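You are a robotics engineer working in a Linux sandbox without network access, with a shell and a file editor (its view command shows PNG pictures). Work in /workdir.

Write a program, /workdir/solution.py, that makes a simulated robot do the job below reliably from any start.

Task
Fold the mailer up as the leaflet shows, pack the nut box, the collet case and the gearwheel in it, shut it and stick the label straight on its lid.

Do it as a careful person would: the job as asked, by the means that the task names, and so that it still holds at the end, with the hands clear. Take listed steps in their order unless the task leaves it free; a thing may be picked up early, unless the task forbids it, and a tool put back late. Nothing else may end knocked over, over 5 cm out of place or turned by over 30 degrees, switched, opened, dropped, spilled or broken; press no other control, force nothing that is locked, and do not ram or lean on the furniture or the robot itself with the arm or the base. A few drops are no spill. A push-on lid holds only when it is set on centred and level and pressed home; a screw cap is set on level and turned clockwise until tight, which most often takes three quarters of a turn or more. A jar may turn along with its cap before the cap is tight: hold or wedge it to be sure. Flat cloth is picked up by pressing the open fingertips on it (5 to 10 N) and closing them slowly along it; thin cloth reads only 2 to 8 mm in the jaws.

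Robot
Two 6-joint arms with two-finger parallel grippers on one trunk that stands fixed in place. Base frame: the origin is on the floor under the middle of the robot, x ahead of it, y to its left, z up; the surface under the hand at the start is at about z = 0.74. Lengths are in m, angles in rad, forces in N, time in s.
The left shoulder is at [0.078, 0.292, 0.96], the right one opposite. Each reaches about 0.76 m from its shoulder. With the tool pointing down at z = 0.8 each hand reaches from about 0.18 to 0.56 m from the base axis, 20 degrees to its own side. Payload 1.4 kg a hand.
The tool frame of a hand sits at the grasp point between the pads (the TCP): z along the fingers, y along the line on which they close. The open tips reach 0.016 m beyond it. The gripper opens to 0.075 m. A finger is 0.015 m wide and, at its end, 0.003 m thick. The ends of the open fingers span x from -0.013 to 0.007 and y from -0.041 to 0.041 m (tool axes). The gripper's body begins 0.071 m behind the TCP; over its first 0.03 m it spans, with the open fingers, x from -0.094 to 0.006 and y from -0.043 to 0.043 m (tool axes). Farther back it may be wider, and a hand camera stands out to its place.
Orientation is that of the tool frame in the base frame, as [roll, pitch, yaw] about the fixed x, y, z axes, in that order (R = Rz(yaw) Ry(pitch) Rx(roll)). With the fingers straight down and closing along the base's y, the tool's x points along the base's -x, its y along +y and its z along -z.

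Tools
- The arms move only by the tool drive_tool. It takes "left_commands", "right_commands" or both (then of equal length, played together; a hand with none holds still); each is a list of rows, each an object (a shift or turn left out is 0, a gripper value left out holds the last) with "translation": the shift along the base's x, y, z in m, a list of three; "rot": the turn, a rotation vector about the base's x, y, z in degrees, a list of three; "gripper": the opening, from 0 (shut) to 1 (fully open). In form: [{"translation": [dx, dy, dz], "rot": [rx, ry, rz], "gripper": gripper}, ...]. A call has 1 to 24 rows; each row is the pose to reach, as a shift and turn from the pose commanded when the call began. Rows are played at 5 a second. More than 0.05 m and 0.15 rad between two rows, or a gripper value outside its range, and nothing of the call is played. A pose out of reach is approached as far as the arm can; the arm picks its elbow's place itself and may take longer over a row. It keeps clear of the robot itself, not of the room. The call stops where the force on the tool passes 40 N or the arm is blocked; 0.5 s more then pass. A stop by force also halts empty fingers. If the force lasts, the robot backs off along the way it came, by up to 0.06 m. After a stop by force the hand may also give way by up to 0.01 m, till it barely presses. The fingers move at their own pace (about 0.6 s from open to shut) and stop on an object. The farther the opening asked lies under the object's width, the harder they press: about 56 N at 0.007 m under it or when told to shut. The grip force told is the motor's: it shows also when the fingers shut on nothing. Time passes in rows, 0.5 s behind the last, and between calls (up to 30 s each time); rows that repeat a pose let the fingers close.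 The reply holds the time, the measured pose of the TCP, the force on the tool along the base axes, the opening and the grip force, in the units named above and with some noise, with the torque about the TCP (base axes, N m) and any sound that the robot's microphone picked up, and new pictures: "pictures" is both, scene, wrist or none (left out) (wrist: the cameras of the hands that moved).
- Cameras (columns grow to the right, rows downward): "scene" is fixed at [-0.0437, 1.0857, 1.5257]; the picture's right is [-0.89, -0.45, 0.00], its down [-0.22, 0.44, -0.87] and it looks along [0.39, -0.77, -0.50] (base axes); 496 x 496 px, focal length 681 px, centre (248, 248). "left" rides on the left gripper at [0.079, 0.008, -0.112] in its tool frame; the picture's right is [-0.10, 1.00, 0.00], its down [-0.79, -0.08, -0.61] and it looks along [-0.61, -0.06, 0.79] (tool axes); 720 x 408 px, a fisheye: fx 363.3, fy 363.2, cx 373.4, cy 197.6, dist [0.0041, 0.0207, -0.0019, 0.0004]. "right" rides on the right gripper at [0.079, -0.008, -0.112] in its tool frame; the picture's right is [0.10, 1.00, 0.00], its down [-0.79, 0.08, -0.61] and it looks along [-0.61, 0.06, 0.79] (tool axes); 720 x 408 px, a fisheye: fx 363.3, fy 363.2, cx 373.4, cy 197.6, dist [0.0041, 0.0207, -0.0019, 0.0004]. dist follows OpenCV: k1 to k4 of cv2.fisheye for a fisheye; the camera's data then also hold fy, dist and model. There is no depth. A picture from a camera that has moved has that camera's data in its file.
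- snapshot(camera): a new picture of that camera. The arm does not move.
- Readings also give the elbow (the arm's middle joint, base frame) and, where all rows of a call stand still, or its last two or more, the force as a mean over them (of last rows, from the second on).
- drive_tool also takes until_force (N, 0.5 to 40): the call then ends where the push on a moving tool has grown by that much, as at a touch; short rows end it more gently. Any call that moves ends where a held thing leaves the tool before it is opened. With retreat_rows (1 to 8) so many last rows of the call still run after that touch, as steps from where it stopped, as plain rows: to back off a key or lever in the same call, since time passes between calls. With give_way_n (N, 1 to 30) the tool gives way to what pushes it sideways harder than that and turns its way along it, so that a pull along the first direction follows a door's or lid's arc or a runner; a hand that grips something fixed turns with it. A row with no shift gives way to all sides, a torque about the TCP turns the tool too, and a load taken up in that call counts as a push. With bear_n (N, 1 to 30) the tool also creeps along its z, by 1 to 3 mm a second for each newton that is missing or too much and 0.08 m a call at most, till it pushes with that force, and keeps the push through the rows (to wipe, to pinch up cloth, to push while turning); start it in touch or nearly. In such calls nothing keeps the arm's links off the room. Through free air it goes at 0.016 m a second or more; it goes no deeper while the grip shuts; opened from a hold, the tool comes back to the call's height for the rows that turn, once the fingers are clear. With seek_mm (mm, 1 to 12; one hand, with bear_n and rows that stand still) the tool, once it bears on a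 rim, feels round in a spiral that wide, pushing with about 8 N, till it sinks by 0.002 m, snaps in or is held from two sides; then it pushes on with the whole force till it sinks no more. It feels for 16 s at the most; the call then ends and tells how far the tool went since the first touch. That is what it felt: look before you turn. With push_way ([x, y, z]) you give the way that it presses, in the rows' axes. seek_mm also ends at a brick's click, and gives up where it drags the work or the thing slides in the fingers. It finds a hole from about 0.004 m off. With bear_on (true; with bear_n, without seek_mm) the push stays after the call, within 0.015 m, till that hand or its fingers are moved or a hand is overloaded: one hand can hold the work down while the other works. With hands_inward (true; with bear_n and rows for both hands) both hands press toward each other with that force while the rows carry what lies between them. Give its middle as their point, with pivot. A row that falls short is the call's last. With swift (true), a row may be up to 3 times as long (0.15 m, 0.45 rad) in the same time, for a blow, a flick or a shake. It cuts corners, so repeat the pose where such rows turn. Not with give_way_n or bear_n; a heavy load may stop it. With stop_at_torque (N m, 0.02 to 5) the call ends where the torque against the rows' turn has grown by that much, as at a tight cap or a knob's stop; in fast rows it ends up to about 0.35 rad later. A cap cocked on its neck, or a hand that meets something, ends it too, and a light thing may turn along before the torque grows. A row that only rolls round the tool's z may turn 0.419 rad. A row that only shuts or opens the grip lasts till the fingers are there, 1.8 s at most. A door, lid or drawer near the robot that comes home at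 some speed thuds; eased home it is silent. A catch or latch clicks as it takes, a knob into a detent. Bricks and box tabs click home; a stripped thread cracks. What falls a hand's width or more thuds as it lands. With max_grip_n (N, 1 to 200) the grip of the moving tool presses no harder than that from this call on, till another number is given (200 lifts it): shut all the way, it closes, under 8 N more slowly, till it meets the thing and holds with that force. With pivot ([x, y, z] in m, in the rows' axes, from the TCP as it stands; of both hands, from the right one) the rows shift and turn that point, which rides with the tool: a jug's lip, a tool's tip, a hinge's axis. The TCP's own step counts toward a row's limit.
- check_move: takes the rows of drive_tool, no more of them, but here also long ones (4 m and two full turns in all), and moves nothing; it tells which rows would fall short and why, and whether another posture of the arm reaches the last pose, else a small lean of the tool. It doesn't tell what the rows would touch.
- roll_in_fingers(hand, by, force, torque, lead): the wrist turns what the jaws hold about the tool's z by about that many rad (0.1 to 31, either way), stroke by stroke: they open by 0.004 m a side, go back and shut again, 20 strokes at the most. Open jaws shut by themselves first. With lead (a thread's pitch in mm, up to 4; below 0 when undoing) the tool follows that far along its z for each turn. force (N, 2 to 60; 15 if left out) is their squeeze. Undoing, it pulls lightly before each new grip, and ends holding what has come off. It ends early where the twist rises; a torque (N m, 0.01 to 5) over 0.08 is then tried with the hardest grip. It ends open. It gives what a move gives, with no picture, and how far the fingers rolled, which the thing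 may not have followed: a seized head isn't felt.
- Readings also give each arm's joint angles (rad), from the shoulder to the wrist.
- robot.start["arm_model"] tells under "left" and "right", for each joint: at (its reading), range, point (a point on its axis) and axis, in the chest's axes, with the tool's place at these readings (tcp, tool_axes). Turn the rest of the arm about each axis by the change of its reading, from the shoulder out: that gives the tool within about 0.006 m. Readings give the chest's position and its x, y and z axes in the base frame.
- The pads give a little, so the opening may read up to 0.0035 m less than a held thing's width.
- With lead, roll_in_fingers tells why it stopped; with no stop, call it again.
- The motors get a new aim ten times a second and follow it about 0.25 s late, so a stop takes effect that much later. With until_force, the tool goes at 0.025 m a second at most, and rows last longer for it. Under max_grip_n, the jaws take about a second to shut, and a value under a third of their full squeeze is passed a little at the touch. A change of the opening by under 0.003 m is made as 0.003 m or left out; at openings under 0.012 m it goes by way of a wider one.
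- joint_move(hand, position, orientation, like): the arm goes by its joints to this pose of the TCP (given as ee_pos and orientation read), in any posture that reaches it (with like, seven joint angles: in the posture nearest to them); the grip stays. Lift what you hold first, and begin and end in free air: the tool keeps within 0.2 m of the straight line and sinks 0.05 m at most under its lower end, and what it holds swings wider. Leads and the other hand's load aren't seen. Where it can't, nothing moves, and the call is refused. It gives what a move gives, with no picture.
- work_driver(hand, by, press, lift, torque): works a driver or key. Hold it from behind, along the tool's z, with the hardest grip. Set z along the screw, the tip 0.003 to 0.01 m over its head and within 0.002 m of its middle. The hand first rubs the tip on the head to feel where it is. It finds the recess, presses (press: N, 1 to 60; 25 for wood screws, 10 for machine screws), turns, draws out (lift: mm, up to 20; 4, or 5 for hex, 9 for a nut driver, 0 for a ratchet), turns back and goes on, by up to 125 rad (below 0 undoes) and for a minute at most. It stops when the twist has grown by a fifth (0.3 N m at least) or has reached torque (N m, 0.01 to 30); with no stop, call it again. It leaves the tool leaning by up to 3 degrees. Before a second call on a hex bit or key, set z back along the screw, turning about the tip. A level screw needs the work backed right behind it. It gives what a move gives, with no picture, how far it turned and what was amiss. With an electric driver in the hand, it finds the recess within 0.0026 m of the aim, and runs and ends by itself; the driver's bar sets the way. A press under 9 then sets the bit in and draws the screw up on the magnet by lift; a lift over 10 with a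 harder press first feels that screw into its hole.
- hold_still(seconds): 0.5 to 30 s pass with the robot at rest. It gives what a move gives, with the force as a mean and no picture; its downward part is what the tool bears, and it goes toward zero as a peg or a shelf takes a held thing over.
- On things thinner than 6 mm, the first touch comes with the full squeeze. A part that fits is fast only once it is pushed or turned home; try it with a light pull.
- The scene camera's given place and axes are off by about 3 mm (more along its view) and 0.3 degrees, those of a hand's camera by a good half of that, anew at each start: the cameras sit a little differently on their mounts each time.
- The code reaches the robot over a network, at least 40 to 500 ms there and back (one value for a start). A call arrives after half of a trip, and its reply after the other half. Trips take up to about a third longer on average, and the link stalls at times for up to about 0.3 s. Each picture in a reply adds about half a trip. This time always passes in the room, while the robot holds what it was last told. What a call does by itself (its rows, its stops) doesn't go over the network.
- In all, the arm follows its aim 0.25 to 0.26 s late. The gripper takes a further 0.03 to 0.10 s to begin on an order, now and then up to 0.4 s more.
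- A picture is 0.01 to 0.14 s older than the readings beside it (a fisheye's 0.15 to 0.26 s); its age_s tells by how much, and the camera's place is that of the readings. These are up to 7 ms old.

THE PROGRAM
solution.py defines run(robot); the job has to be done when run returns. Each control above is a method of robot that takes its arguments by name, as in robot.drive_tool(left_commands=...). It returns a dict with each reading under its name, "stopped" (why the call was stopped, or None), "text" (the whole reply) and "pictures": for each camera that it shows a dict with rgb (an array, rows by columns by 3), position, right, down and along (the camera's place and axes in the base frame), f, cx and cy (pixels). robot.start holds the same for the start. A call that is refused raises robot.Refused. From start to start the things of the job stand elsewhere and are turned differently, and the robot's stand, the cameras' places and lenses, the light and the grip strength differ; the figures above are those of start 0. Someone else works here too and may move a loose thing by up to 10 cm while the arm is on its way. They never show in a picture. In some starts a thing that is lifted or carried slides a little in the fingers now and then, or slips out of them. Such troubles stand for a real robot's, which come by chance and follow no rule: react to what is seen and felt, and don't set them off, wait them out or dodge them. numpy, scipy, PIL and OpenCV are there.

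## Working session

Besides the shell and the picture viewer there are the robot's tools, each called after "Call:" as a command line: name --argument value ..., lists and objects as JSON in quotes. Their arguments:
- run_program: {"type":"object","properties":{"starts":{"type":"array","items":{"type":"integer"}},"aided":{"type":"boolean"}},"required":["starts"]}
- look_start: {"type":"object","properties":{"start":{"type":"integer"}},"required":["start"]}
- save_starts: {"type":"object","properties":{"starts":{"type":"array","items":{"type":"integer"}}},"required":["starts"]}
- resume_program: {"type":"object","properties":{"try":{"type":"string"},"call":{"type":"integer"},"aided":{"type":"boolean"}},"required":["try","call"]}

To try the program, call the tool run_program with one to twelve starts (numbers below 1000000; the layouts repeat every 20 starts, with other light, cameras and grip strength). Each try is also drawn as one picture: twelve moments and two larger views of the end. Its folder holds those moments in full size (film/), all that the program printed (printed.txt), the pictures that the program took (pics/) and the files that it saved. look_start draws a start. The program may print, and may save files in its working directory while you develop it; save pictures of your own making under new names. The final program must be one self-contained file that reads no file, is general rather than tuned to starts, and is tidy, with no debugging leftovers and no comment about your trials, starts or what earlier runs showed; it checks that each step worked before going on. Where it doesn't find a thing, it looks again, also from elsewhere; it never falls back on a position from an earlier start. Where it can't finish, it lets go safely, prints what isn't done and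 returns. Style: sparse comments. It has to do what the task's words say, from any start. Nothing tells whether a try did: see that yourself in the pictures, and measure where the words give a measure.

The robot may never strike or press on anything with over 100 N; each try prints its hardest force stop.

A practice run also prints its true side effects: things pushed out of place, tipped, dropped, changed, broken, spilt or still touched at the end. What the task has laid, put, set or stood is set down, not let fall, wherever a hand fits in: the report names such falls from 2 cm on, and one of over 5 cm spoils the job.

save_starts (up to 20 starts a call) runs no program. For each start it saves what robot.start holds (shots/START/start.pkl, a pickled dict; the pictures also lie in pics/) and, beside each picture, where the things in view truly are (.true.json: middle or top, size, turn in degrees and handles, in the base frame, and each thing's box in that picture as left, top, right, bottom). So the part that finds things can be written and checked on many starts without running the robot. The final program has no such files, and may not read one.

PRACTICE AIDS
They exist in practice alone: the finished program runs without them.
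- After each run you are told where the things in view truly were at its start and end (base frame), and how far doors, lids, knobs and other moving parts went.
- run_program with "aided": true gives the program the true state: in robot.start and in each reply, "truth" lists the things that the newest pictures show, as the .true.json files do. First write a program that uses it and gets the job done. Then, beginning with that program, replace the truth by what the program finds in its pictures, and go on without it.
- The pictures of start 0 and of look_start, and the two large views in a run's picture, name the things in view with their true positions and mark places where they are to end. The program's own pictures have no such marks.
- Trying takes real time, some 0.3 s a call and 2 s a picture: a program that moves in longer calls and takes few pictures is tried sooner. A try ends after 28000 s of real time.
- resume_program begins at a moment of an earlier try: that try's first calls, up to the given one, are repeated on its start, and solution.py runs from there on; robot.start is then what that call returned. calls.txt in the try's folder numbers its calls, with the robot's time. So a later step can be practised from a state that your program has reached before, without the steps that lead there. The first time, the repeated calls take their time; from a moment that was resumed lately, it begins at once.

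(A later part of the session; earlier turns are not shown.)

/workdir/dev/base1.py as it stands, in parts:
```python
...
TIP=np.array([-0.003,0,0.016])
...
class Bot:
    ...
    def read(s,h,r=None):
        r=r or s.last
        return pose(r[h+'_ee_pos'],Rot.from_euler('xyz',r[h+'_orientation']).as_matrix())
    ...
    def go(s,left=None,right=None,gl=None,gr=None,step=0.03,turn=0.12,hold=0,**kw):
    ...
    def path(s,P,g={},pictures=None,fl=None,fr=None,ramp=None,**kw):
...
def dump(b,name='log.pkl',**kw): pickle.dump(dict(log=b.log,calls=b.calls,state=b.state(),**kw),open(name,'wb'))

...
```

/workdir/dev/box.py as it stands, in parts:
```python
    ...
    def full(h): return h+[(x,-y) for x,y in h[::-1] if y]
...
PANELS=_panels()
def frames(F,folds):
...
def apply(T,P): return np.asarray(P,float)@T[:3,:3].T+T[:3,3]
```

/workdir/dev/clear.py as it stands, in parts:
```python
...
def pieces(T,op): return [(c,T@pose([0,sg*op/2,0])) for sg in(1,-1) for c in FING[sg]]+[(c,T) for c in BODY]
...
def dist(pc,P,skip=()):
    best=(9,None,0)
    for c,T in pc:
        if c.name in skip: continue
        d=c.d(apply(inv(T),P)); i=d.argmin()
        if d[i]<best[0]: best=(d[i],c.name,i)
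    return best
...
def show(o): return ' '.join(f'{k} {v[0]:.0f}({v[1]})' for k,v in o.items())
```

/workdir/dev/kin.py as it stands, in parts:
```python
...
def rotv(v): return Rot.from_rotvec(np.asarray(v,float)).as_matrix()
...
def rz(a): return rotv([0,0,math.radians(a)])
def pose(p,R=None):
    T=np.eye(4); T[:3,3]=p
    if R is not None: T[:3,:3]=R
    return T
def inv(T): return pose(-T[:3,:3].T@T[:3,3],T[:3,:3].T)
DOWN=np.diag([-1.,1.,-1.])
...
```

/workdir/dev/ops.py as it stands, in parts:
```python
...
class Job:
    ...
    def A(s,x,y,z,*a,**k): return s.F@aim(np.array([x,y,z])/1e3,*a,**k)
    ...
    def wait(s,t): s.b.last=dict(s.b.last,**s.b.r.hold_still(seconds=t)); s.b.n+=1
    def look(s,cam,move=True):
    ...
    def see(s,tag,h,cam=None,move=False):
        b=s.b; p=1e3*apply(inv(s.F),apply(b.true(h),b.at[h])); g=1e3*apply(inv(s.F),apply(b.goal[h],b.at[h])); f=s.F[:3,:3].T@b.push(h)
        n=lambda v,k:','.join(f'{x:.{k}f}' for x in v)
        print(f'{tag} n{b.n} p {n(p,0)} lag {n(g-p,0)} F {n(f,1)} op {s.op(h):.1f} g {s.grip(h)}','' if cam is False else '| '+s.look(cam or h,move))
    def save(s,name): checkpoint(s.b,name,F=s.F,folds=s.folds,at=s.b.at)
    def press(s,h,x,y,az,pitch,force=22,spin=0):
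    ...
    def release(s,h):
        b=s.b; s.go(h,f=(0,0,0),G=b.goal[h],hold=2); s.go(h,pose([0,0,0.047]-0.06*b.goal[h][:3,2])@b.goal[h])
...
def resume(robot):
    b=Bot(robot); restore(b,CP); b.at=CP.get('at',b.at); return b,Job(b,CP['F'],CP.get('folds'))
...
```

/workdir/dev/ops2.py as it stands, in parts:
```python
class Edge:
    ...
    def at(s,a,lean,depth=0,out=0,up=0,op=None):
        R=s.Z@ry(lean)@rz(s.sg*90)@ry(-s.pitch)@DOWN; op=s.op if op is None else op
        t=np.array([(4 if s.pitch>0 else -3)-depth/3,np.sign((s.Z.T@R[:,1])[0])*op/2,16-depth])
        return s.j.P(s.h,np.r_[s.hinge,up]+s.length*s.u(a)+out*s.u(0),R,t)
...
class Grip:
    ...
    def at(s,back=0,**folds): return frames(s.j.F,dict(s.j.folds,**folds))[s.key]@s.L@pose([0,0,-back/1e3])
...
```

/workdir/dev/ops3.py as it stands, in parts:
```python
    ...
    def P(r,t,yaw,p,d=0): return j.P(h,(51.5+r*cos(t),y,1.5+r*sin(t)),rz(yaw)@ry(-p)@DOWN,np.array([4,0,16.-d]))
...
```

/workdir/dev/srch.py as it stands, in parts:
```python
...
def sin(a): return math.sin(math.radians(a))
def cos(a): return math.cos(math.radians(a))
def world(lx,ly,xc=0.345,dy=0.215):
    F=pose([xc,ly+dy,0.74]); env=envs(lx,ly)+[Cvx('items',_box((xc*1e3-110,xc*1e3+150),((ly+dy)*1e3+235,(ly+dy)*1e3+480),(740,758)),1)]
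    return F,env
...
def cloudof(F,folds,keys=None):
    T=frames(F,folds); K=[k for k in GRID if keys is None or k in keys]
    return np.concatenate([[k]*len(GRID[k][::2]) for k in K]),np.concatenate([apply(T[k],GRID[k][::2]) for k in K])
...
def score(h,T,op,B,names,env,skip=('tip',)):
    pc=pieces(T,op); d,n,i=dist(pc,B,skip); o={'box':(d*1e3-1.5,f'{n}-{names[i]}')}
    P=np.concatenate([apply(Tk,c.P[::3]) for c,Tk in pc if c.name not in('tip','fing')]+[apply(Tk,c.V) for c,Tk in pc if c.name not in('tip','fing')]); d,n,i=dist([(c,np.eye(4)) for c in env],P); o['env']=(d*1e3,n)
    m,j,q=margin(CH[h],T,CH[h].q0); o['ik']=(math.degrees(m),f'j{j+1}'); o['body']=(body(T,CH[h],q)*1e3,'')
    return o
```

```bash
cd /workdir/dev; cat > an9.py <<'EOF'
exec(open('srch.py').read())
def tilt(yaw,az,p): return rotv(np.radians(p)*np.array([sin(az),-cos(az),0]))@rz(yaw)@DOWN
h,sg,n='right',-1,'R'; end=sys.argv[1]; wing=float(sys.argv[2]); key=end+' ear'+n; ex=1 if end=='back' else -1
O=[(yaw,0,0) for yaw in range(-80,101,20)]+[(yaw,az,p) for yaw in range(-80,101,20) for az in(-30,0,30,60,90,120,150) for p in(15,30,45)]
Ws=(0,45,90,140); S=np.full((len(Ws),len(O)),-99.); why={}
FP=np.concatenate([apply(T,c.P) for c,T in pieces(np.eye(4),0) if c.name in('tip','fing','fing2')])
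for i,w in enumerate(Ws):
    folds={'front':85 if w else 78,'back':88 if w and ex>0 else 78,'innerR':50,'innerL':0,'wing'+n:wing,'front ear'+n:85,key:w}
    W=[world(0.46,-0.18,0.32),world(0.56,-0.38)]; C=[cloudof(F,folds,[k for k in GRID if k!=key and k!='wing'+n]) for F,_ in W]; Cw=cloudof(W[0][0],folds,['wing'+n])
    Te=frames(np.eye(4),folds)[key]; pl=np.array([ex*(0.0515+0.036),sg*(0.080+0.036),0]); poly=PANELS[key][3][:,:2].astype(np.float32)
    for k,o in enumerate(O):
        R=tilt(*o); T=pose(apply(Te,pl)-R@TIP,R); P=apply(inv(Te)@T,FP)
        ins=(np.abs(P[:,1])<0.128)&(np.abs(P[:,1])>0.080)&(np.abs(P[:,0])>0.0545)&(np.abs(P[:,0])<np.interp(np.abs(P[:,1]),[.08,.105,.128],[.1145,.112,.099]))
        c=P[ins][P[ins][:,2].argmax()]; T[:3,3]-=Te[:3,2]*c[2]; r=abs(c[1])*1e3-80
        sc=[(r-14,'lever'),(24-c[2]*1e3,'shift')]
        for (F,env),(names,B) in zip(W,C):
            if min(sc)[0]<-3: break
            sc+=[(v[0],k2+':'+v[1]) for k2,v in score(h,F@T,0,B,names,env,()).items()]
        if min(sc)[0]>-3: sc.append((dist(pieces(W[0][0]@T,0),Cw[1])[0]*1e3+6,'wing'))
        S[i,k],why[i,k]=min(sc)
    print(w,[f'{O[k]}: {S[i,k]:.0f} {why[i,k]}' for k in np.argsort(-S[i])[:5]],flush=True)
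Rs=[tilt(*o) for o in O]; D=np.array([[np.degrees(np.arccos(np.clip((np.trace(a.T@b)-1)/2,-1,1))) for b in Rs] for a in Rs])
for lim in(1,25,45):
    V=S[0].copy(); back=[]
    for i in range(1,len(Ws)):
        M=np.where(D<lim,V[None,:]-D*0.01,-99); back.append(M.argmax(1)); V=np.minimum(S[i],M.max(1))
    k=V.argmax(); path=[k]
    for b in back[::-1]: path.insert(0,b[path[0]])
    print(lim,[f'{O[k]} {S[i,k]:.0f} {why[i,k]}' for i,k in enumerate(path)])
EOF
(time python3 an9.py front 47) 2>&1 & python3 an9.py back 47 > /tmp/b47; wait; cat /tmp/b47; python3 an9.py back 0 > /tmp/b0 & python3 an9.py back 90; wait; cat /tmp/b0
```

```text
0 ['(100, 90, 15): 13 box:fing-front', '(-60, 60, 15): 12 shift', '(100, 120, 15): 10 box:fing-front', '(80, 90, 30): 10 shift', '(-60, 90, 15): 10 shift']
45 ['(-40, 60, 15): 20 shift', '(-40, 30, 15): 20 ik:j3', '(-40, 90, 15): 20 shift', '(-60, 90, 15): 18 shift', '(-40, 0, 15): 17 ik:j3']
90 ['(-60, 30, 15): 16 shift', '(60, 60, 30): 16 shift', '(-60, 60, 15): 15 wing', '(100, 90, 30): 15 ik:j6', '(-60, 0, 15): 15 ik:j6']
140 ['(80, 90, 30): 18 box:tip-front', '(80, 150, 15): 17 wing', '(80, 120, 15): 16 wing', '(80, 90, 15): 16 shift', '(100, 90, 30): 16 shift']
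1 ['(100, 90, 15) 13 box:fing-front', '(100, 90, 15) 10 shift', '(100, 90, 15) 11 shift', '(100, 90, 15) 13 shift']
25 ['(100, 90, 15) 13 box:fing-front', '(80, 90, 30) 14 shift', '(100, 90, 30) 15 ik:j6', '(100, 90, 30) 16 shift']
45 ['(100, 90, 15) 13 box:fing-front', '(80, 90, 30) 14 shift', '(100, 90, 30) 15 ik:j6', '(100, 90, 30) 16 shift']

real	0m8.474s
user	0m8.117s
sys	0m0.096s
0 ['(0, 120, 15): 13 wing', '(20, 90, 30): 12 env:label', '(-20, 60, 15): 11 shift', '(-60, 0, 0): 11 shift', '(20, 120, 15): 10 wing']
45 ['(-60, 60, 15): 16 wing', '(20, 120, 30): 14 wing', '(-40, 60, 30): 12 env:label', '(-80, 90, 15): 12 box:cam-lid', '(0, 90, 30): 12 wing']
90 ['(0, 120, 45): 8 box:fing-back', '(-40, 30, 45): 5 ik:j3', '(-40, 90, 30): 5 wing', '(-20, 60, 45): 5 wing', '(80, 0, 30): 4 shift']
140 ['(80, 0, 30): 9 box:rail-front', '(100, 30, 30): 8 box:root-front earR', '(100, 0, 30): 8 box:root-front', '(80, 30, 30): 7 wing', '(80, -30, 30): 7 box:rail-lid']
1 ['(-60, 90, 30) -4 env:label', '(-60, 90, 30) -1 env:label', '(-60, 90, 30) -5 box:root-innerR', '(-60, 90, 30) -5 box:rail-lid']
25 ['(-20, 60, 15) 11 shift', '(-40, 60, 30) 12 env:label', '(-40, 90, 30) 5 wing', '(-40, 90, 45) 1 wing']
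45 ['(0, 120, 15) 13 wing', '(-40, 60, 30) 12 env:label', '(-40, 30, 45) 5 ik:j3', '(-40, -30, 45) 1 box:rail-lid']
0 ['(0, 120, 15): 14 box:rail-lid', '(0, 90, 15): 14 shift', '(20, 120, 15): 12 box:rail-lid', '(20, 90, 15): 12 box:rail-lid', '(20, 90, 30): 12 env:label']
45 ['(20, 90, 30): 18 shift', '(0, 60, 30): 17 shift', '(-60, 60, 15): 16 shift', '(-40, 60, 15): 16 box:rail-lid', '(-20, 60, 15): 16 wing']
90 ['(-20, 60, 45): 13 box:tip-front earR', '(20, 90, 45): 12 box:tip-front earR', '(-40, 60, 30): 11 box:tip-front earR', '(-20, 60, 30): 11 wing', '(0, 60, 45): 9 box:tip-front earR']
140 ['(100, 0, 30): 8 box:root-front', '(-40, 60, 45): 7 box:fing-back', '(80, -30, 30): 7 box:rail-lid', '(100, 0, 15): 6 box:rail-lid', '(-20, 60, 45): 5 wing']
1 ['(0, 60, 45) 2 box:rail-innerR', '(0, 60, 45) 9 box:rail-innerR', '(0, 60, 45) 9 box:tip-front earR', '(0, 60, 45) 2 box:rail-lid']
25 ['(0, 90, 15) 14 shift', '(0, 60, 30) 17 shift', '(-20, 60, 45) 13 box:tip-front earR', '(-40, 60, 45) 7 box:fing-back']
45 ['(0, 120, 15) 14 box:rail-lid', '(-20, 60, 30) 15 env:label', '(-20, 60, 45) 13 box:tip-front earR', '(-40, 60, 45) 7 box:fing-back']
0 ['(0, 150, 15): 4 wing', '(20, 150, 30): 4 ik:j4', '(0, 150, 30): 3 ik:j4', '(0, 60, 45): 2 box:rail-innerR', '(40, 150, 30): 2 wing']
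45 ['(-60, 30, 30): 13 wing', '(-20, 30, 45): 12 ik:j3', '(100, 60, 45): 11 ik:j6', '(80, 60, 45): 9 wing', '(-60, 0, 30): 9 shift']
90 ['(80, 60, 45): 12 box:fing-front earR', '(100, 60, 30): 10 box:fing-front earR', '(80, 30, 30): 10 box:fing-front earR', '(100, 60, 15): 9 box:rail-lid', '(100, 30, 15): 8 shift']
140 ['(80, 30, 30): 11 box:root-front earR', '(80, 0, 30): 9 box:rail-front', '(100, 30, 30): 8 box:root-front earR', '(100, 0, 30): 8 box:root-front', '(100, 60, 30): 7 box:rail-lid']
1 ['(80, 60, 45) 0 wing', '(80, 60, 45) 9 wing', '(80, 60, 45) 12 box:fing-front earR', '(80, 60, 45) 1 box:cam-innerR']
25 ['(0, 60, 45) 2 box:rail-innerR', '(0, 60, 45) 9 wing', '(0, 30, 45) 2 box:fing-front earR', '(0, 0, 45) 5 box:root-lid']
45 ['(20, 150, 30) 4 ik:j4', '(20, 90, 45) 3 wing', '(20, 30, 45) 3 box:fing-front earR', '(20, 0, 45) 4 box:root-lid']
```

```bash
cd /workdir/dev; sed -i "s/'front ear'+n:85,key:w/'back ear'+n:85,key:w/; s/for p in(15,30,45)/for p in(15,28,38,48)/; s/for az in(-30,0,30,60,90,120,150)/for az in(0,20,40,60,80,100,120)/; s/0.0515+0.036/0.0515+0.039/" an9.py; python3 an9.py front 47 | tail -3 & python3 an9.py back 47 > /tmp/b47; wait; cat /tmp/b47; python3 an9.py back 0
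```

```text
1 ['(80, 80, 28) 13 shift', '(80, 80, 28) 15 shift', '(80, 80, 28) 16 shift', '(80, 80, 28) 16 box:fing-front']
25 ['(100, 80, 15) 13 ik:j3', '(80, 80, 28) 15 shift', '(80, 80, 28) 16 shift', '(80, 80, 28) 16 box:fing-front']
45 ['(100, 80, 15) 13 ik:j3', '(80, 80, 28) 15 shift', '(80, 80, 28) 16 shift', '(80, 80, 28) 16 box:fing-front']
0 ['(40, 100, 28): 14 env:label', '(20, 100, 28): 14 env:label', '(40, 120, 28): 14 env:label', '(0, 80, 28): 13 shift', '(-20, 80, 15): 13 shift']
45 ['(-60, 60, 15): 15 wing', '(40, 100, 38): 14 box:rail-lid', '(-60, 80, 15): 13 env:label', '(20, 80, 38): 13 wing', '(-60, 60, 28): 13 env:label']
90 ['(-20, 60, 48): 9 wing', '(100, 0, 28): 7 box:root-front', '(-40, 40, 48): 7 ik:j3', '(40, 100, 48): 7 wing', '(20, 100, 48): 7 wing']
140 ['(100, 20, 28): 13 ik:j3', '(100, 0, 28): 12 box:root-front', '(80, 0, 28): 11 box:rail-lid', '(80, 20, 28): 10 box:rail-lid', '(100, 40, 28): 7 wing']
1 ['(-60, 40, 48) -3 shift', '(-60, 40, 48) -0 box:rail-innerR', '(-60, 40, 48) -1 box:root-innerR', '(-60, 40, 48) -3 wing']
25 ['(100, 80, 48) -0 wing', '(100, 60, 48) 1 wing', '(100, 40, 38) 4 ik:j3', '(100, 40, 38) 6 ik:j3']
45 ['(40, 100, 28) 14 env:label', '(60, 80, 48) 7 wing', '(60, 20, 38) 4 ik:j3', '(60, 20, 38) 6 box:rail-lid']
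0 ['(20, 60, 48): 5 wing', '(-20, 60, 38): 4 env:label', '(0, 80, 38): 4 env:label', '(-80, 40, 28): 4 wing', '(0, 60, 38): 3 wing']
45 ['(-40, 40, 38): 16 shift', '(-40, 20, 38): 13 ik:j3', '(80, 60, 48): 12 wing', '(100, 60, 38): 12 shift', '(-60, 20, 28): 12 wing']
90 ['(100, 60, 28): 15 shift', '(100, 60, 38): 15 ik:j3', '(-60, 20, 28): 14 wing', '(80, 60, 48): 13 ik:j3', '(-40, 40, 38): 13 wing']
140 ['(100, 60, 38): 13 box:rail-lid', '(100, 20, 28): 13 ik:j3', '(100, 40, 28): 12 box:rail-lid', '(100, 0, 28): 12 box:root-front', '(80, 0, 28): 11 box:rail-lid']
1 ['(100, 60, 48) 3 shift', '(100, 60, 48) 10 ik:j6', '(100, 60, 48) 11 ik:j3', '(100, 60, 48) 5 box:cam-innerR']
25 ['(-20, 60, 38) 4 env:label', '(-40, 40, 38) 16 shift', '(-60, 40, 38) 8 box:root-innerR', '(-60, 40, 38) 5 wing']
45 ['(20, 60, 48) 5 wing', '(40, 40, 48) 5 wing', '(40, 40, 48) 5 ik:j3', '(60, 20, 38) 6 box:rail-lid']
```

```bash
cd /workdir/dev; cat > an10.py <<'EOF'
exec(open('srch.py').read())
def wingpose(a,w,d,lid=0):
    T=frames(np.eye(4),{'back':a,'wingR':w,'lid':lid})['wingR']; z=np.array([-sin(d),cos(d),0]); y=np.array([0,0,1.]); R=np.c_[np.cross(y,z),y,z]
    return T@pose(np.array([0.175,-0.0975,0.0015])-R@[-0.003,0,0.008],R)
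print(wingpose(0,90,-14))
for a,w,d in[(0,90,-14),(15,90,-5),(30,80,8),(45,60,20),(60,40,30),(75,15,36),(85,0,40),(85,-15,45),(100,-10,40),(120,-10,40),(134,-10,40),(134,0,30)]:
    o=f'{a} {w} {d}'
    for W in(world(0.46,-0.18),world(0.56,-0.38,dy=0.19),world(0.61,-0.28)):
        F,env=W; names,B=cloudof(F,{'back':a,'wingR':w,'front':76,'innerR':50},[k for k in GRID if k!='wingR'])
        o+=' | '+show(score('right',F@wingpose(a,w,d),0.003,B,names,env))
    print(o)
EOF
python3 an10.py
```

```text
[[-0.9703  0.      0.2419  0.1702]
 [ 0.      1.      0.     -0.0725]
 [-0.2419  0.     -0.9703  0.0335]
 [ 0.      0.      0.      1.    ]]
0 90 -14 | box 24(fing-lid) env 52(table) ik 34(j4) body 366() | box 24(fing-lid) env 41(post) ik 53(j4) body 371() | box 24(fing-lid) env 52(table) ik 47(j4) body 369()
15 90 -5 | box 28(fing-lid) env 66(post) ik 44(j4) body 335() | box 28(fing-lid) env 48(label) ik 61(j4) body 340() | box 28(fing-lid) env 68(label) ik 55(j4) body 338()
30 80 8 | box 28(fing-lid) env 66(label) ik 56(j4) body 312() | box 28(fing-lid) env 57(label) ik 62(j4) body 317() | box 28(fing-lid) env 71(label) ik 62(j4) body 315()
45 60 20 | box 23(fing-lid) env 64(label) ik 65(j3) body 292() | box 23(fing-lid) env 55(label) ik 57(j5) body 298() | box 23(fing-lid) env 79(label) ik 57(j3) body 296()
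60 40 30 | box 20(fing-lid) env 58(label) ik 56(j5) body 279() | box 20(fing-lid) env 70(label) ik 44(j5) body 100() | box 20(fing-lid) env 93(label) ik 49(j5) body 284()
75 15 36 | box 19(fing-lid) env 41(label) ik 42(j5) body 277() | box 19(fing-lid) env 73(label) ik 22(j4) body 100() | box 19(fing-lid) env 100(label) ik 37(j5) body 282()
85 0 40 | box 17(root-flap) env 46(label) ik 40(j5) body 270() | box 17(root-flap) env 81(label) ik 6(j6) body 100() | box 17(root-flap) env 111(label) ik 36(j6) body 274()
85 -15 45 | box 9(root-flap) env 56(label) ik 32(j4) body 303() | box 9(root-flap) env 56(label) ik -13(j6) body 100() | box 9(root-flap) env 85(label) ik 16(j6) body 304()
100 -10 40 | box 17(root-flap) env 49(label) ik 43(j5) body 221() | box 17(root-flap) env 89(label) ik -23(j6) body 100() | box 17(root-flap) env 117(table) ik 22(j6) body 227()
120 -10 40 | box 17(root-flap) env 52(label) ik 16(j3) body 123() | box 17(root-flap) env 104(slab) ik -45(j6) body 100() | box 17(root-flap) env 104(slab) ik 14(j3) body 133()
134 -10 40 | box 17(root-flap) env 48(slab) ik 1(j3) body 61() | box 17(root-flap) env 48(slab) ik -67(j6) body 100() | box 17(root-flap) env 48(slab) ik -6(j3) body 72()
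134 0 30 | box 20(fing-lid) env 34(slab) ik -6(j3) body 55() | box 20(fing-lid) env 45(slab) ik -104(j6) body 100() | box 20(fing-lid) env 34(slab) ik -10(j3) body 67()
```

```bash
cd /workdir/dev; sed -i 's/^for a,w,d in.*/for a,w,d in[(a,w,d) for a in(55,65,75) for w in(0,-12) for d in(35,45,52)]:/; s/dy=0.19/dy=0.21/; /^print(wingpose/d' an10.py; python3 an10.py | sed 's/body [0-9]*()//g'
```

```text
55 0 35 | box 19(fing-lid) env 5(label) ik 4(j4)  | box 19(fing-lid) env 28(label) ik -92(j4)  | box 19(fing-lid) env 44(label) ik -61(j4) 
55 0 45 | box 9(root-flap) env 26(label) ik -58(j4)  | box 9(root-flap) env 29(label) ik -92(j4)  | box 9(root-flap) env 41(label) ik -77(j3) 
55 0 52 | box -0(root-flap) env 39(disp) ik -38(j4)  | box -0(root-flap) env 41(label) ik -90(j3)  | box -0(root-flap) env 46(label) ik -62(j4) 
55 -12 35 | box 19(fing-lid) env -8(post) ik -85(j4)  | box 19(fing-lid) env 4(label) ik -134(j4)  | box 19(fing-lid) env 30(label) ik -100(j3) 
55 -12 45 | box 9(root-flap) env 8(post) ik -51(j4)  | box 9(root-flap) env 5(label) ik -123(j3)  | box 9(root-flap) env 29(label) ik -114(j4) 
55 -12 52 | box -2(root-flap) env 17(disp) ik -64(j4)  | box -2(root-flap) env 21(label) ik -115(j4)  | box -2(root-flap) env 32(label) ik -116(j4) 
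65 0 35 | box 19(fing-lid) env 17(label) ik 27(j4)  | box 19(fing-lid) env 45(label) ik -45(j4)  | box 19(fing-lid) env 64(label) ik 7(j4) 
65 0 45 | box 9(root-flap) env 41(label) ik 16(j4)  | box 9(root-flap) env 45(label) ik -36(j4)  | box 9(root-flap) env 62(label) ik 4(j4) 
65 0 52 | box -0(root-flap) env 57(label) ik 9(j4)  | box -0(root-flap) env 57(label) ik -32(j4)  | box -0(root-flap) env 68(label) ik 2(j4) 
65 -12 35 | box 19(fing-lid) env 2(label) ik -13(j4)  | box 19(fing-lid) env 16(label) ik -135(j6)  | box 19(fing-lid) env 50(label) ik -90(j4) 
65 -12 45 | box 9(root-flap) env 25(label) ik -34(j4)  | box 9(root-flap) env 25(label) ik -132(j4)  | box 9(root-flap) env 48(label) ik -72(j4) 
65 -12 52 | box -2(root-flap) env 42(label) ik -70(j4)  | box -2(root-flap) env 42(label) ik -92(j4)  | box -2(root-flap) env 53(label) ik -73(j4) 
75 0 35 | box 19(fing-lid) env 27(label) ik 32(j5)  | box 19(fing-lid) env 63(label) ik 2(j4)  | box 19(fing-lid) env 85(label) ik 24(j4) 
75 0 45 | box 9(root-flap) env 52(label) ik 36(j4)  | box 9(root-flap) env 63(label) ik 7(j4)  | box 9(root-flap) env 85(label) ik 23(j4) 
75 0 52 | box -0(root-flap) env 67(label) ik 30(j4)  | box -0(root-flap) env 70(label) ik 9(j4)  | box -0(root-flap) env 85(label) ik 21(j4) 
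75 -12 35 | box 19(fing-lid) env 17(label) ik 20(j4)  | box 19(fing-lid) env 32(label) ik -49(j4)  | box 19(fing-lid) env 70(label) ik 1(j4) 
75 -12 45 | box 9(root-flap) env 43(label) ik 17(j4)  | box 9(root-flap) env 43(label) ik -27(j4)  | box 9(root-flap) env 70(label) ik 6(j4) 
75 -12 52 | box -2(root-flap) env 60(label) ik 15(j4)  | box -2(root-flap) env 60(label) ik -11(j4)  | box -2(root-flap) env 74(label) ik 7(j4) 
```

```bash
cd /workdir/dev; cat >> ops3.py <<'EOF'
def tilt(yaw,az,p,sg=-1):
    yaw,az=-sg*yaw,-sg*az
    return rotv(np.radians(p)*np.array([sin(az),-cos(az),0]))@rz(yaw)@DOWN
_z=np.arange(16,-45,-2.); _x=np.interp(-_z,[-16,0,20,44],[-9,-22,-42,-75]); _t=np.interp(-_z,[-16,0,20,44],[3,6,10,17])
SHUT=np.array([(x0+(4-x0)*u,s*t,z) for z,x0,t in zip(_z,_x,_t) for u in np.linspace(0,1,7) for s in(1,-1)])/1e3
def touch(j,h,key,xy,R,gap=0,inside=False,**folds):
    """The shut fingers, turned by R, resting against the panel's outer (or inner) face with their tip over xy."""
    T=frames(np.eye(4),dict(j.folds,**folds))[key]; poly=PANELS[key][3][:,:2].astype(np.float32); s=-1 if inside else 1
    G=pose(apply(T,[xy[0]/1e3,xy[1]/1e3,0.003*inside])-R@TIP,R); P=apply(inv(T)@G,SHUT)
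    k=max((i for i,p in enumerate(P) if cv2.pointPolygonTest(poly,(float(p[0]),float(p[1])),False)>0),key=lambda i:s*P[i,2])
    G[:3,3]-=T[:3,2]*(P[k,2]-0.003*inside+s*gap/1e3); j.b.at[h]=TIP
    return j.F@G,s*T[:3,2]
def ear(j,h,end,top=142):
    sg=SIDE[h]; key=end+' ear'+'RL'[sg>0]; ex=1 if end=='back' else -1; a0=j.folds[end]
    if end=='front': K={0:(85,80,25),140:(85,80,25)}
    elif abs(j.folds.get('wing'+key[-1],0))>25: K={0:(40,100,28),45:(60,80,45),90:(80,45,38),140:(90,25,32)}
    else: K={0:(10,80,20),45:(40,65,40),90:(80,50,36),140:(90,30,32)}
    R=lambda w:tilt(*[np.interp(w,list(K),v) for v in zip(*K.values())],sg)
    W=lambda w,gap=0:touch(j,h,key,(ex*88.5,sg*116),R(w),gap,**{key:w,end:a0+8*sin(max(0,2*min(w,45)))*max(0,cos(w/1.5))})
    G=W(0,12)[0]; j.go(h,[pose(-0.05*G[:3,2]+j.V(ex*0.005,sg*0.02,0))@G,G],0,f=(0,0,0),hold=1,max_grip_n=20); j.see('by',h)
    for A in([0,10,20,30,45],[60,75,90],[105,120,130,top]):
        j.go(h,[W(w)[0] for w in A],f=[W(w)[1]*(0.4+w/200) for w in A],step=0.015,hold=1); j.see(f' {A[-1]}',h)
    j.wait(7); j.see('held',h,'scene')
    j.go(h,[W(w)[0] for w in(120,100,80,65)]+[W(60,6)[0]],f=[(0,0,0)],step=0.02)
    G=j.b.goal[h]; j.go(h,pose(-0.05*G[:3,2]+j.V(0,sg*0.03,0))@G,hold=1); j.see('rest',h,move=True)
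EOF
cat > e13.py <<'EOF'
def run(robot):
    b,j=resume(robot)
    j.go('right',[j.A(60,-140,260,20,15),j.F@pose([0.05,-0.19,0.13],tilt(40,100,28))])
    ear(j,'right','back'); j.save('e')
    j.go('right',[j.F@pose([-0.02,-0.17,0.13],tilt(85,80,25))])
    ear(j,'right','front')
    j.save('f'); dump(b)
EOF
./mk ../runs/052_start9/cp_d.pkl e13.py
```

```text
(no output)
```

Call:
resume_program --try "052_start9" --call 122 --aided true

```text
start 9: the program ran to its end; ended at 267 s after 28 calls; force stops 0; side effects: spares box left inner is still touched; picture: runs/053_start9/film.png
truly, at the start (base frame, m): mailer middle [0.38, -0.086, 0.741], turned -84.0 degrees; nut box middle [0.446, 0.284, 0.748], turned 22.0 degrees; mailer inside top [0.384, -0.085, 0.743], turned -84.0 degrees; collet case middle [0.367, 0.377, 0.748], turned -94.0 degrees; gearwheel middle [0.304, 0.219, 0.748], turned -131.0 degrees; label middle [0.56, -0.28, 0.806], turned -90.0 degrees; mailer left inner wall middle [0.36, 0.1, 0.741], turned to -0.0 degrees (shut 90.0, open 0.0); mailer front wall middle [0.296, -0.095, 0.741], turned to 0.0 degrees (shut 90.0, open 0.0); mailer left wall top middle [0.364, 0.065, 0.741], turned to -0.0 degrees (shut 90.0, open 0.0); mailer left front ear middle [0.287, 0.007, 0.741], turned to -0.0 degrees (shut 90.0, open 0.0); mailer left outer wall middle [0.367, 0.03, 0.741], turned to -0.0 degrees (shut 90.0, open 0.0); mailer right front ear middle [0.308, -0.197, 0.741], turned to -0.0 degrees (shut 90.0, open 0.0); mailer left back ear middle [0.451, 0.025, 0.741], turned to 0.0 degrees (shut 90.0, open 0.0); mailer right outer wall middle [0.392, -0.201, 0.741], turned to -0.0 degrees (shut 90.0, open 0.0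); mailer back wall middle [0.463, -0.077, 0.741], turned to -0.0 degrees (shut 90.0, open 0.0); leaflet middle [0.634, 0.293, 0.873], turned -91.0 degrees
truly, at the end (base frame, m): mailer middle [0.354, -0.044, 0.742], turned -91.0 degrees; nut box middle [0.446, 0.284, 0.748], turned 22.0 degrees; mailer inside top [0.358, -0.044, 0.744], turned -91.0 degrees; collet case middle [0.367, 0.377, 0.748], turned -94.0 degrees; gearwheel middle [0.304, 0.219, 0.748], turned -131.0 degrees; label middle [0.56, -0.28, 0.806], turned -90.0 degrees; mailer left inner wall middle [0.356, 0.142, 0.741], turned to -0.1 degrees (shut 90.0, open 0.0); mailer left wall top middle [0.356, 0.107, 0.741], turned to 1.6 degrees (shut 90.0, open 0.0); mailer right inner wall middle [0.352, -0.221, 0.764], turned to 46.3 degrees (shut 90.0, open 0.0); mailer left outer wall middle [0.355, 0.072, 0.742], turned to -2.1 degrees (shut 90.0, open 0.0); mailer right front ear middle [0.293, -0.147, 0.771], turned to 1.3 degrees (shut 90.0, open 0.0); mailer right wall top middle [0.352, -0.196, 0.742], turned to -0.2 degrees (shut 90.0, open 0.0); mailer left back ear middle [0.414, 0.057, 0.774], turned to -1.4 degrees (shut 90.0, open 0.0); mailer left front ear middle [0.295, 0.059, 0.773], turned to -0.2 degrees (shut 90.0, open 0.0); mailer right outer wall middle [0.352, -0.16, 0.742], turned to 0.6 degrees (shut 90.0, open 0.0); mailer right back ear middle [0.407, -0.148, 0.772], turned to 9.7 degrees (shut 90.0, open 0.0)
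truly, parts that move: mailer left inner wall turns from 90 (shut) to 0 (open) degrees: -0 at the start, -0.2 to 0.1 on the way, -0.1 at the end; mailer front wall turns from 90 (shut) to 0 (open) degrees: 0 at the start, 0 to 127.1 on the way, 99.1 at the end; mailer left wall top turns from 90 (shut) to 0 (open) degrees: -0 at the start, -0.1 to 18.8 on the way, 1.6 at the end; mailer left front ear turns from 90 (shut) to 0 (open) degrees: -0 at the start, -0.2 to 1.2 on the way, -0.2 at the end; mailer left outer wall turns from 90 (shut) to 0 (open) degrees: -0 at the start, -2.1 to 3.1 on the way, -2.1 at the end; mailer right front ear turns from 90 (shut) to 0 (open) degrees: -0 at the start, -0.1 to 10.9 on the way, 1.3 at the end; mailer left back ear turns from 90 (shut) to 0 (open) degrees: 0 at the start, -1.8 to 2.8 on the way, -1.4 at the end; mailer right outer wall turns from 90 (shut) to 0 (open) degrees: -0 at the start, -3.3 to 0.6 on the way, 0.6 at the end
by n124 p 83,-117,36 lag -0,1,-3 F -0.2,0.7,-1.2 op 0.0 g 25.1 | M [0.353, -0.044, 0.742] -1 0 innerR 46 wingR 47
 45 n126 p 39,-111,39 lag -6,2,2 F -1.6,0.0,1.7 op 0.0 g 25.0 | M [0.353, -0.044, 0.742] -1 0 beR 27 innerR 46 wingR 47
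 90 n128 p 43,-104,58 lag -23,14,-15 F 3.3,5.8,-8.6 op 0.0 g 25.1 | M [0.353, -0.044, 0.755] -1 7 beR 22 innerR 46 outerL 3 outerR -3 topL 4 wingR 113
 142 n130 p 110,-76,122 lag -77,21,-79 F -1.5,8.0,-12.6 op 0.0 g 25.3 | M [0.353, -0.035, 0.793] -1 22 beR -3 innerR 46 outerL 3 outerR -2 topL 19 wingR 150
held n132 p 110,-76,122 lag -77,21,-79 F -1.6,8.0,-12.7 op 0.0 g 25.4 | M [0.354, -0.035, 0.793] -1 22 beR -3 innerR 46 outerL 3 outerR -2 topL 19 wingR 150
rest n135 p 16,-171,75 lag 2,-0,2 F -0.3,-0.5,1.6 op 0.0 g 24.4 | M [0.352, -0.044, 0.742] -1 0 beR 10 innerR 46 outerL -2 wingR 89
CHECKPOINT e 136
by n138 p -89,-115,29 lag 0,-1,-1 F 0.1,0.1,-1.0 op 0.0 g 25.0 | M [0.352, -0.044, 0.742] -1 0 front 72 innerR 46 outerL -2
 45 n140 p -50,-118,38 lag 7,2,3 F 0.8,0.4,1.0 op 0.0 g 24.7 | M [0.352, -0.044, 0.742] -1 0 beR 10 feR 10 innerR 46
 90 n142 p -40,-99,42 lag 15,8,4 F 1.9,2.1,-1.2 op 0.0 g 24.9 | M [0.352, -0.044, 0.742] -1 0 beR 10 front 106 feR 11 innerR 46
 142 n144 p -49,-59,43 lag 12,3,2 F 1.0,1.4,-2.0 op 0.0 g 24.9 | M [0.352, -0.044, 0.742] -1 0 beR 10 front 99 feR 2
held n146 p -49,-59,43 lag 12,3,2 F 1.0,1.3,-2.0 op 0.0 g 25.0 | M [0.352, -0.044, 0.742] -1 0 beR 10 front 99 feR 2
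rest n149 p -42,-166,86 lag 1,1,1 F -0.0,-0.1,0.9 op 0.0 g 25.3 | M [0.354, -0.044, 0.742] -1 1 beR 10 innerR 46 outerL -2 topL 2
CHECKPOINT f 150
```

```bash
cd /workdir/dev
cat > e13.py <<'EOF'
def run(robot):
    b,j=resume(robot); h='right'; key='front earR'
    j.go('right',[j.A(60,-140,260,20,15),j.F@pose([-0.02,-0.17,0.13],tilt(85,80,25))])
    R=lambda w:tilt(np.interp(w,[0,60],[112,90]),85,44)
    W=lambda w,gap=0:touch(j,h,key,(-51.5-14,-118),R(w),gap,**{key:w,'front':np.interp(w,[0,30,90],[72,82,80])})
    G=W(0,12)[0]; j.go(h,[pose([0,0,0.06])@G,G],0,f=(0,0,0),hold=1,max_grip_n=20); j.see('by',h)
    for w in(5,15,30,45,60,80,100,120,140):
        j.go(h,W(w)[0],f=W(w)[1]*(0.5+w/120),step=0.01,hold=2); j.see(f' {w}',h); print('     ',j.look('scene',False),j.folds['front'])
    j.wait(7); j.see('held',h)
    j.go(h,[W(w)[0] for w in(120,100,80,65)]+[W(60,6)[0]],f=[(0,0,0)],step=0.02)
    G=j.b.goal[h]; j.go(h,pose(-0.05*G[:3,2]+j.V(0,0,0.03))@G,hold=1); j.see('rest',h,move=True)
    j.save('f'); dump(b)
EOF
./mk ../runs/052_start9/cp_d.pkl e13.py
```

```text
(no output)
```

Call:
resume_program --try "052_start9" --call 122 --aided true

```text
start 9: the program ran to its end; ended at 255 s after 35 calls; force stops 0; side effects: spares box left inner is still touched; picture: runs/054_start9/film.png
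truly, at the start (base frame, m): mailer middle [0.38, -0.086, 0.741], turned -84.0 degrees; nut box middle [0.446, 0.284, 0.748], turned 22.0 degrees; mailer inside top [0.384, -0.085, 0.743], turned -84.0 degrees; collet case middle [0.367, 0.377, 0.748], turned -94.0 degrees; gearwheel middle [0.304, 0.219, 0.748], turned -131.0 degrees; label middle [0.56, -0.28, 0.806], turned -90.0 degrees; mailer left inner wall middle [0.36, 0.1, 0.741], turned to -0.0 degrees (shut 90.0, open 0.0); mailer front wall middle [0.296, -0.095, 0.741], turned to 0.0 degrees (shut 90.0, open 0.0); mailer left wall top middle [0.364, 0.065, 0.741], turned to -0.0 degrees (shut 90.0, open 0.0); mailer left front ear middle [0.287, 0.007, 0.741], turned to -0.0 degrees (shut 90.0, open 0.0); mailer left outer wall middle [0.367, 0.03, 0.741], turned to -0.0 degrees (shut 90.0, open 0.0); mailer right front ear middle [0.308, -0.197, 0.741], turned to -0.0 degrees (shut 90.0, open 0.0); mailer left back ear middle [0.451, 0.025, 0.741], turned to 0.0 degrees (shut 90.0, open 0.0); mailer right outer wall middle [0.392, -0.201, 0.741], turned to -0.0 degrees (shut 90.0, open 0.0); mailer back wall middle [0.463, -0.077, 0.741], turned to -0.0 degrees (shut 90.0, open 0.0); leaflet middle [0.634, 0.293, 0.873], turned -91.0 degrees
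truly, at the end (base frame, m): mailer middle [0.353, -0.044, 0.742], turned -91.0 degrees; nut box middle [0.446, 0.284, 0.748], turned 22.0 degrees; mailer inside top [0.357, -0.045, 0.743], turned -91.0 degrees; collet case middle [0.367, 0.377, 0.748], turned -94.0 degrees; gearwheel middle [0.304, 0.219, 0.748], turned -131.0 degrees; mailer left inner wall middle [0.356, 0.142, 0.741], turned to 0.1 degrees (shut 90.0, open 0.0); mailer left wall top middle [0.356, 0.107, 0.741], turned to -0.1 degrees (shut 90.0, open 0.0); mailer right inner wall middle [0.35, -0.221, 0.764], turned to 46.4 degrees (shut 90.0, open 0.0); mailer left outer wall middle [0.355, 0.072, 0.741], turned to -0.0 degrees (shut 90.0, open 0.0); mailer right front ear middle [0.31, -0.127, 0.778], turned to 80.9 degrees (shut 90.0, open 0.0); mailer right outer wall middle [0.351, -0.16, 0.742], turned to 0.0 degrees (shut 90.0, open 0.0); mailer left back ear middle [0.413, 0.057, 0.772], turned to -1.4 degrees (shut 90.0, open 0.0); mailer right lid wing middle [0.408, -0.134, 0.857], turned to 47.3 degrees (shut 90.0, open 0.0); mailer left front ear middle [0.292, 0.059, 0.771], turned to -0.2 degrees (shut 90.0, open 0.0); mailer right back ear middle [0.41, -0.148, 0.772], turned to -1.4 degrees (shut 90.0, open 0.0); mailer left lid wing middle [0.428, 0.05, 0.854], turned to 0.8 degrees (shut 90.0, open 0.0)
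truly, parts that move: mailer left inner wall turns from 90 (shut) to 0 (open) degrees: -0 at the start, -0 to 0.1 on the way, 0.1 at the end; mailer front wall turns from 90 (shut) to 0 (open) degrees: 0 at the start, 0 to 90.7 on the way, 69.5 at the end; mailer left wall top turns from 90 (shut) to 0 (open) degrees: -0 at the start, -0.1 to -0 on the way, -0.1 at the end; mailer left front ear turns from 90 (shut) to 0 (open) degrees: -0 at the start, -0.2 to -0 on the way, -0.2 at the end; mailer left outer wall turns from 90 (shut) to 0 (open) degrees: -0 at the start, -0 to 1.1 on the way, -0 at the end; mailer right front ear turns from 90 (shut) to 0 (open) degrees: -0 at the start, -0.1 to 137.2 on the way, 80.9 at the end; mailer left back ear turns from 90 (shut) to 0 (open) degrees: 0 at the start, -1.4 to 0 on the way, -1.4 at the end; mailer right outer wall turns from 90 (shut) to 0 (open) degrees: -0 at the start, -0 to -0 on the way, 0 at the end
by n124 p -77,-117,9 lag -2,-1,-2 F 0.5,1.6,-2.4 op 0.0 g 25.1 | M [0.353, -0.044, 0.742] -1 0 front 72 innerR 46
 5 n126 p -62,-118,13 lag -0,-0,0 F 0.3,-0.6,1.3 op 0.0 g 25.0 | M [0.353, -0.044, 0.742] -1 0 front 74 innerR 46 wingR 47
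      M [0.353, -0.044, 0.742] -1 0 front 74 innerR 46 wingR 47 73.7
 15 n129 p -54,-119,16 lag 1,0,-0 F 1.1,1.2,-1.2 op 0.0 g 25.0 | M [0.353, -0.044, 0.742] -1 0 front 80 innerR 46 wingR 47
      M [0.353, -0.044, 0.742] -1 0 front 80 innerR 46 wingR 47 80.2
 30 n132 p -45,-118,16 lag 3,1,1 F 1.2,1.0,-0.6 op 0.0 g 24.9 | M [0.353, -0.044, 0.742] -1 0 front 88 innerR 46 wingR 47
      M [0.353, -0.044, 0.742] -1 0 front 88 innerR 46 wingR 47 87.9
 45 n135 p -40,-115,17 lag 6,1,1 F 1.8,1.9,-1.5 op 0.0 g 24.8 | M [0.353, -0.044, 0.742] -1 1 front 91 innerR 46 wingR 47
      M [0.353, -0.044, 0.742] -1 1 front 91 innerR 46 wingR 47 90.6
 60 n138 p -32,-108,19 lag 6,2,1 F 1.5,2.1,-1.2 op 0.0 g 24.8 | M [0.353, -0.044, 0.743] -1 1 back 78 front 91 innerR 46 wingR 47
      M [0.353, -0.044, 0.743] -1 1 back 78 front 91 innerR 46 wingR 47 90.7
 80 n141 p -20,-94,21 lag 2,1,0 F 0.7,2.0,-0.9 op 0.0 g 25.0 | M [0.353, -0.044, 0.742] -1 0 front 77 feR 76 innerR 46 wingR 47
      M [0.353, -0.044, 0.742] -1 0 front 77 feR 77 innerR 46 wingR 47 77.0
 100 n144 p -17,-79,23 lag 1,-1,-1 F -0.0,1.8,-1.0 op 0.0 g 24.6 | M [0.353, -0.044, 0.742] -1 0 back 78 front 74 feR 98 innerR 46 wingR 47
      M [0.353, -0.044, 0.742] -1 0 back 78 front 74 feR 98 innerR 46 wingR 47 73.5
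 120 n147 p -20,-65,23 lag 1,-2,-1 F -0.4,1.3,-0.8 op 0.0 g 25.1 | M [0.353, -0.044, 0.742] -1 0 back 78 front 71 feR 117 innerR 46 wingR 47
      M [0.353, -0.044, 0.742] -1 0 back 78 front 71 feR 117 innerR 46 wingR 47 71.3
 140 n150 p -28,-54,21 lag 3,-1,-0 F -0.6,1.1,-1.0 op 0.0 g 25.1 | M [0.353, -0.044, 0.742] -1 0 back 78 front 70 feR 137 innerR 46
      M [0.353, -0.044, 0.742] -1 0 back 78 front 70 feR 137 innerR 46 69.5
held n153 p -29,-54,21 lag 3,-1,-0 F -0.6,1.1,-1.0 op 0.0 g 24.6 | M [0.353, -0.044, 0.742] -1 0 back 78 front 70 feR 137 innerR 46
rest n156 p -33,-147,84 lag 1,1,1 F 0.2,0.0,0.5 op 0.0 g 24.7 | M [0.353, -0.044, 0.742] -1 0 feR 81 innerR 46 wingR 47
CHECKPOINT f 157
```

```bash
cd /workdir/dev; python3 - <<'EOF'
s=open('ops3.py').read(); s=s[:s.index('def ear(')]
s+='''def ear(j,h,end,top=143):
    sg=SIDE[h]; key=end+' ear'+'RL'[sg>0]; ex=1 if end=='back' else -1; a0=j.folds[end]
    if end=='front': R=lambda w:tilt(np.interp(w,[0,60],[115,92]),87,45,sg)
    else: R=lambda w:rz(sg*np.interp(w,[0,45,140],[-12,10,42]))@tilt(0,90,47,sg)
    W=lambda w,gap=0:touch(j,h,key,(ex*(51.5+np.interp(w,[45,100],[13,17])),sg*119),R(w),gap,**{key:w,end:a0+np.interp(w,[0,35,90],[0,10,3])})
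    G=W(0,12)[0]; j.go(h,[pose(-0.05*G[:3,2]+[0,0,0.02])@G,G],0,f=(0,0,0),hold=1,max_grip_n=20); j.see('by',h)
    for A in([0,10,20,30],[45,60],[75,90],[105,120,130,top]):
        j.go(h,[W(w)[0] for w in A],f=[W(w)[1]*(0.7+w/150) for w in A],step=0.01,hold=1); j.see(f' {A[-1]}',h,'scene')
    j.wait(7); j.see('held',h)
    j.go(h,[W(w)[0] for w in(120,100,80,68)]+[W(64,4)[0]],f=[(0,0,0)],step=0.02)
    G=j.b.goal[h]; j.go(h,pose(-0.05*G[:3,2]+j.V(0,0,0.03))@G,hold=1); j.see('rest',h,move=True)
'''
open('ops3.py','w').write(s)
EOF
cat > e13.py <<'EOF'
def run(robot):
    b,j=resume(robot); h='left'
    j.go('right',[j.A(60,-140,260,20,15),j.A(-8,-170,110,90,38)])
    j.press('right',-8,-110,90,38,20); j.release('left')
    j.go(h,j.F@pose([0.04,0.2,0.11],tilt(0,90,45,1)))
    ear(j,h,'back'); j.save('e')
    j.go(h,[j.F@pose([-0.02,0.19,0.13],tilt(85,80,25,1))])
    ear(j,h,'front')
    j.save('f'); dump(b)
EOF
./mk ../runs/052_start9/cp_d.pkl e13.py
```

```text
(no output)
```

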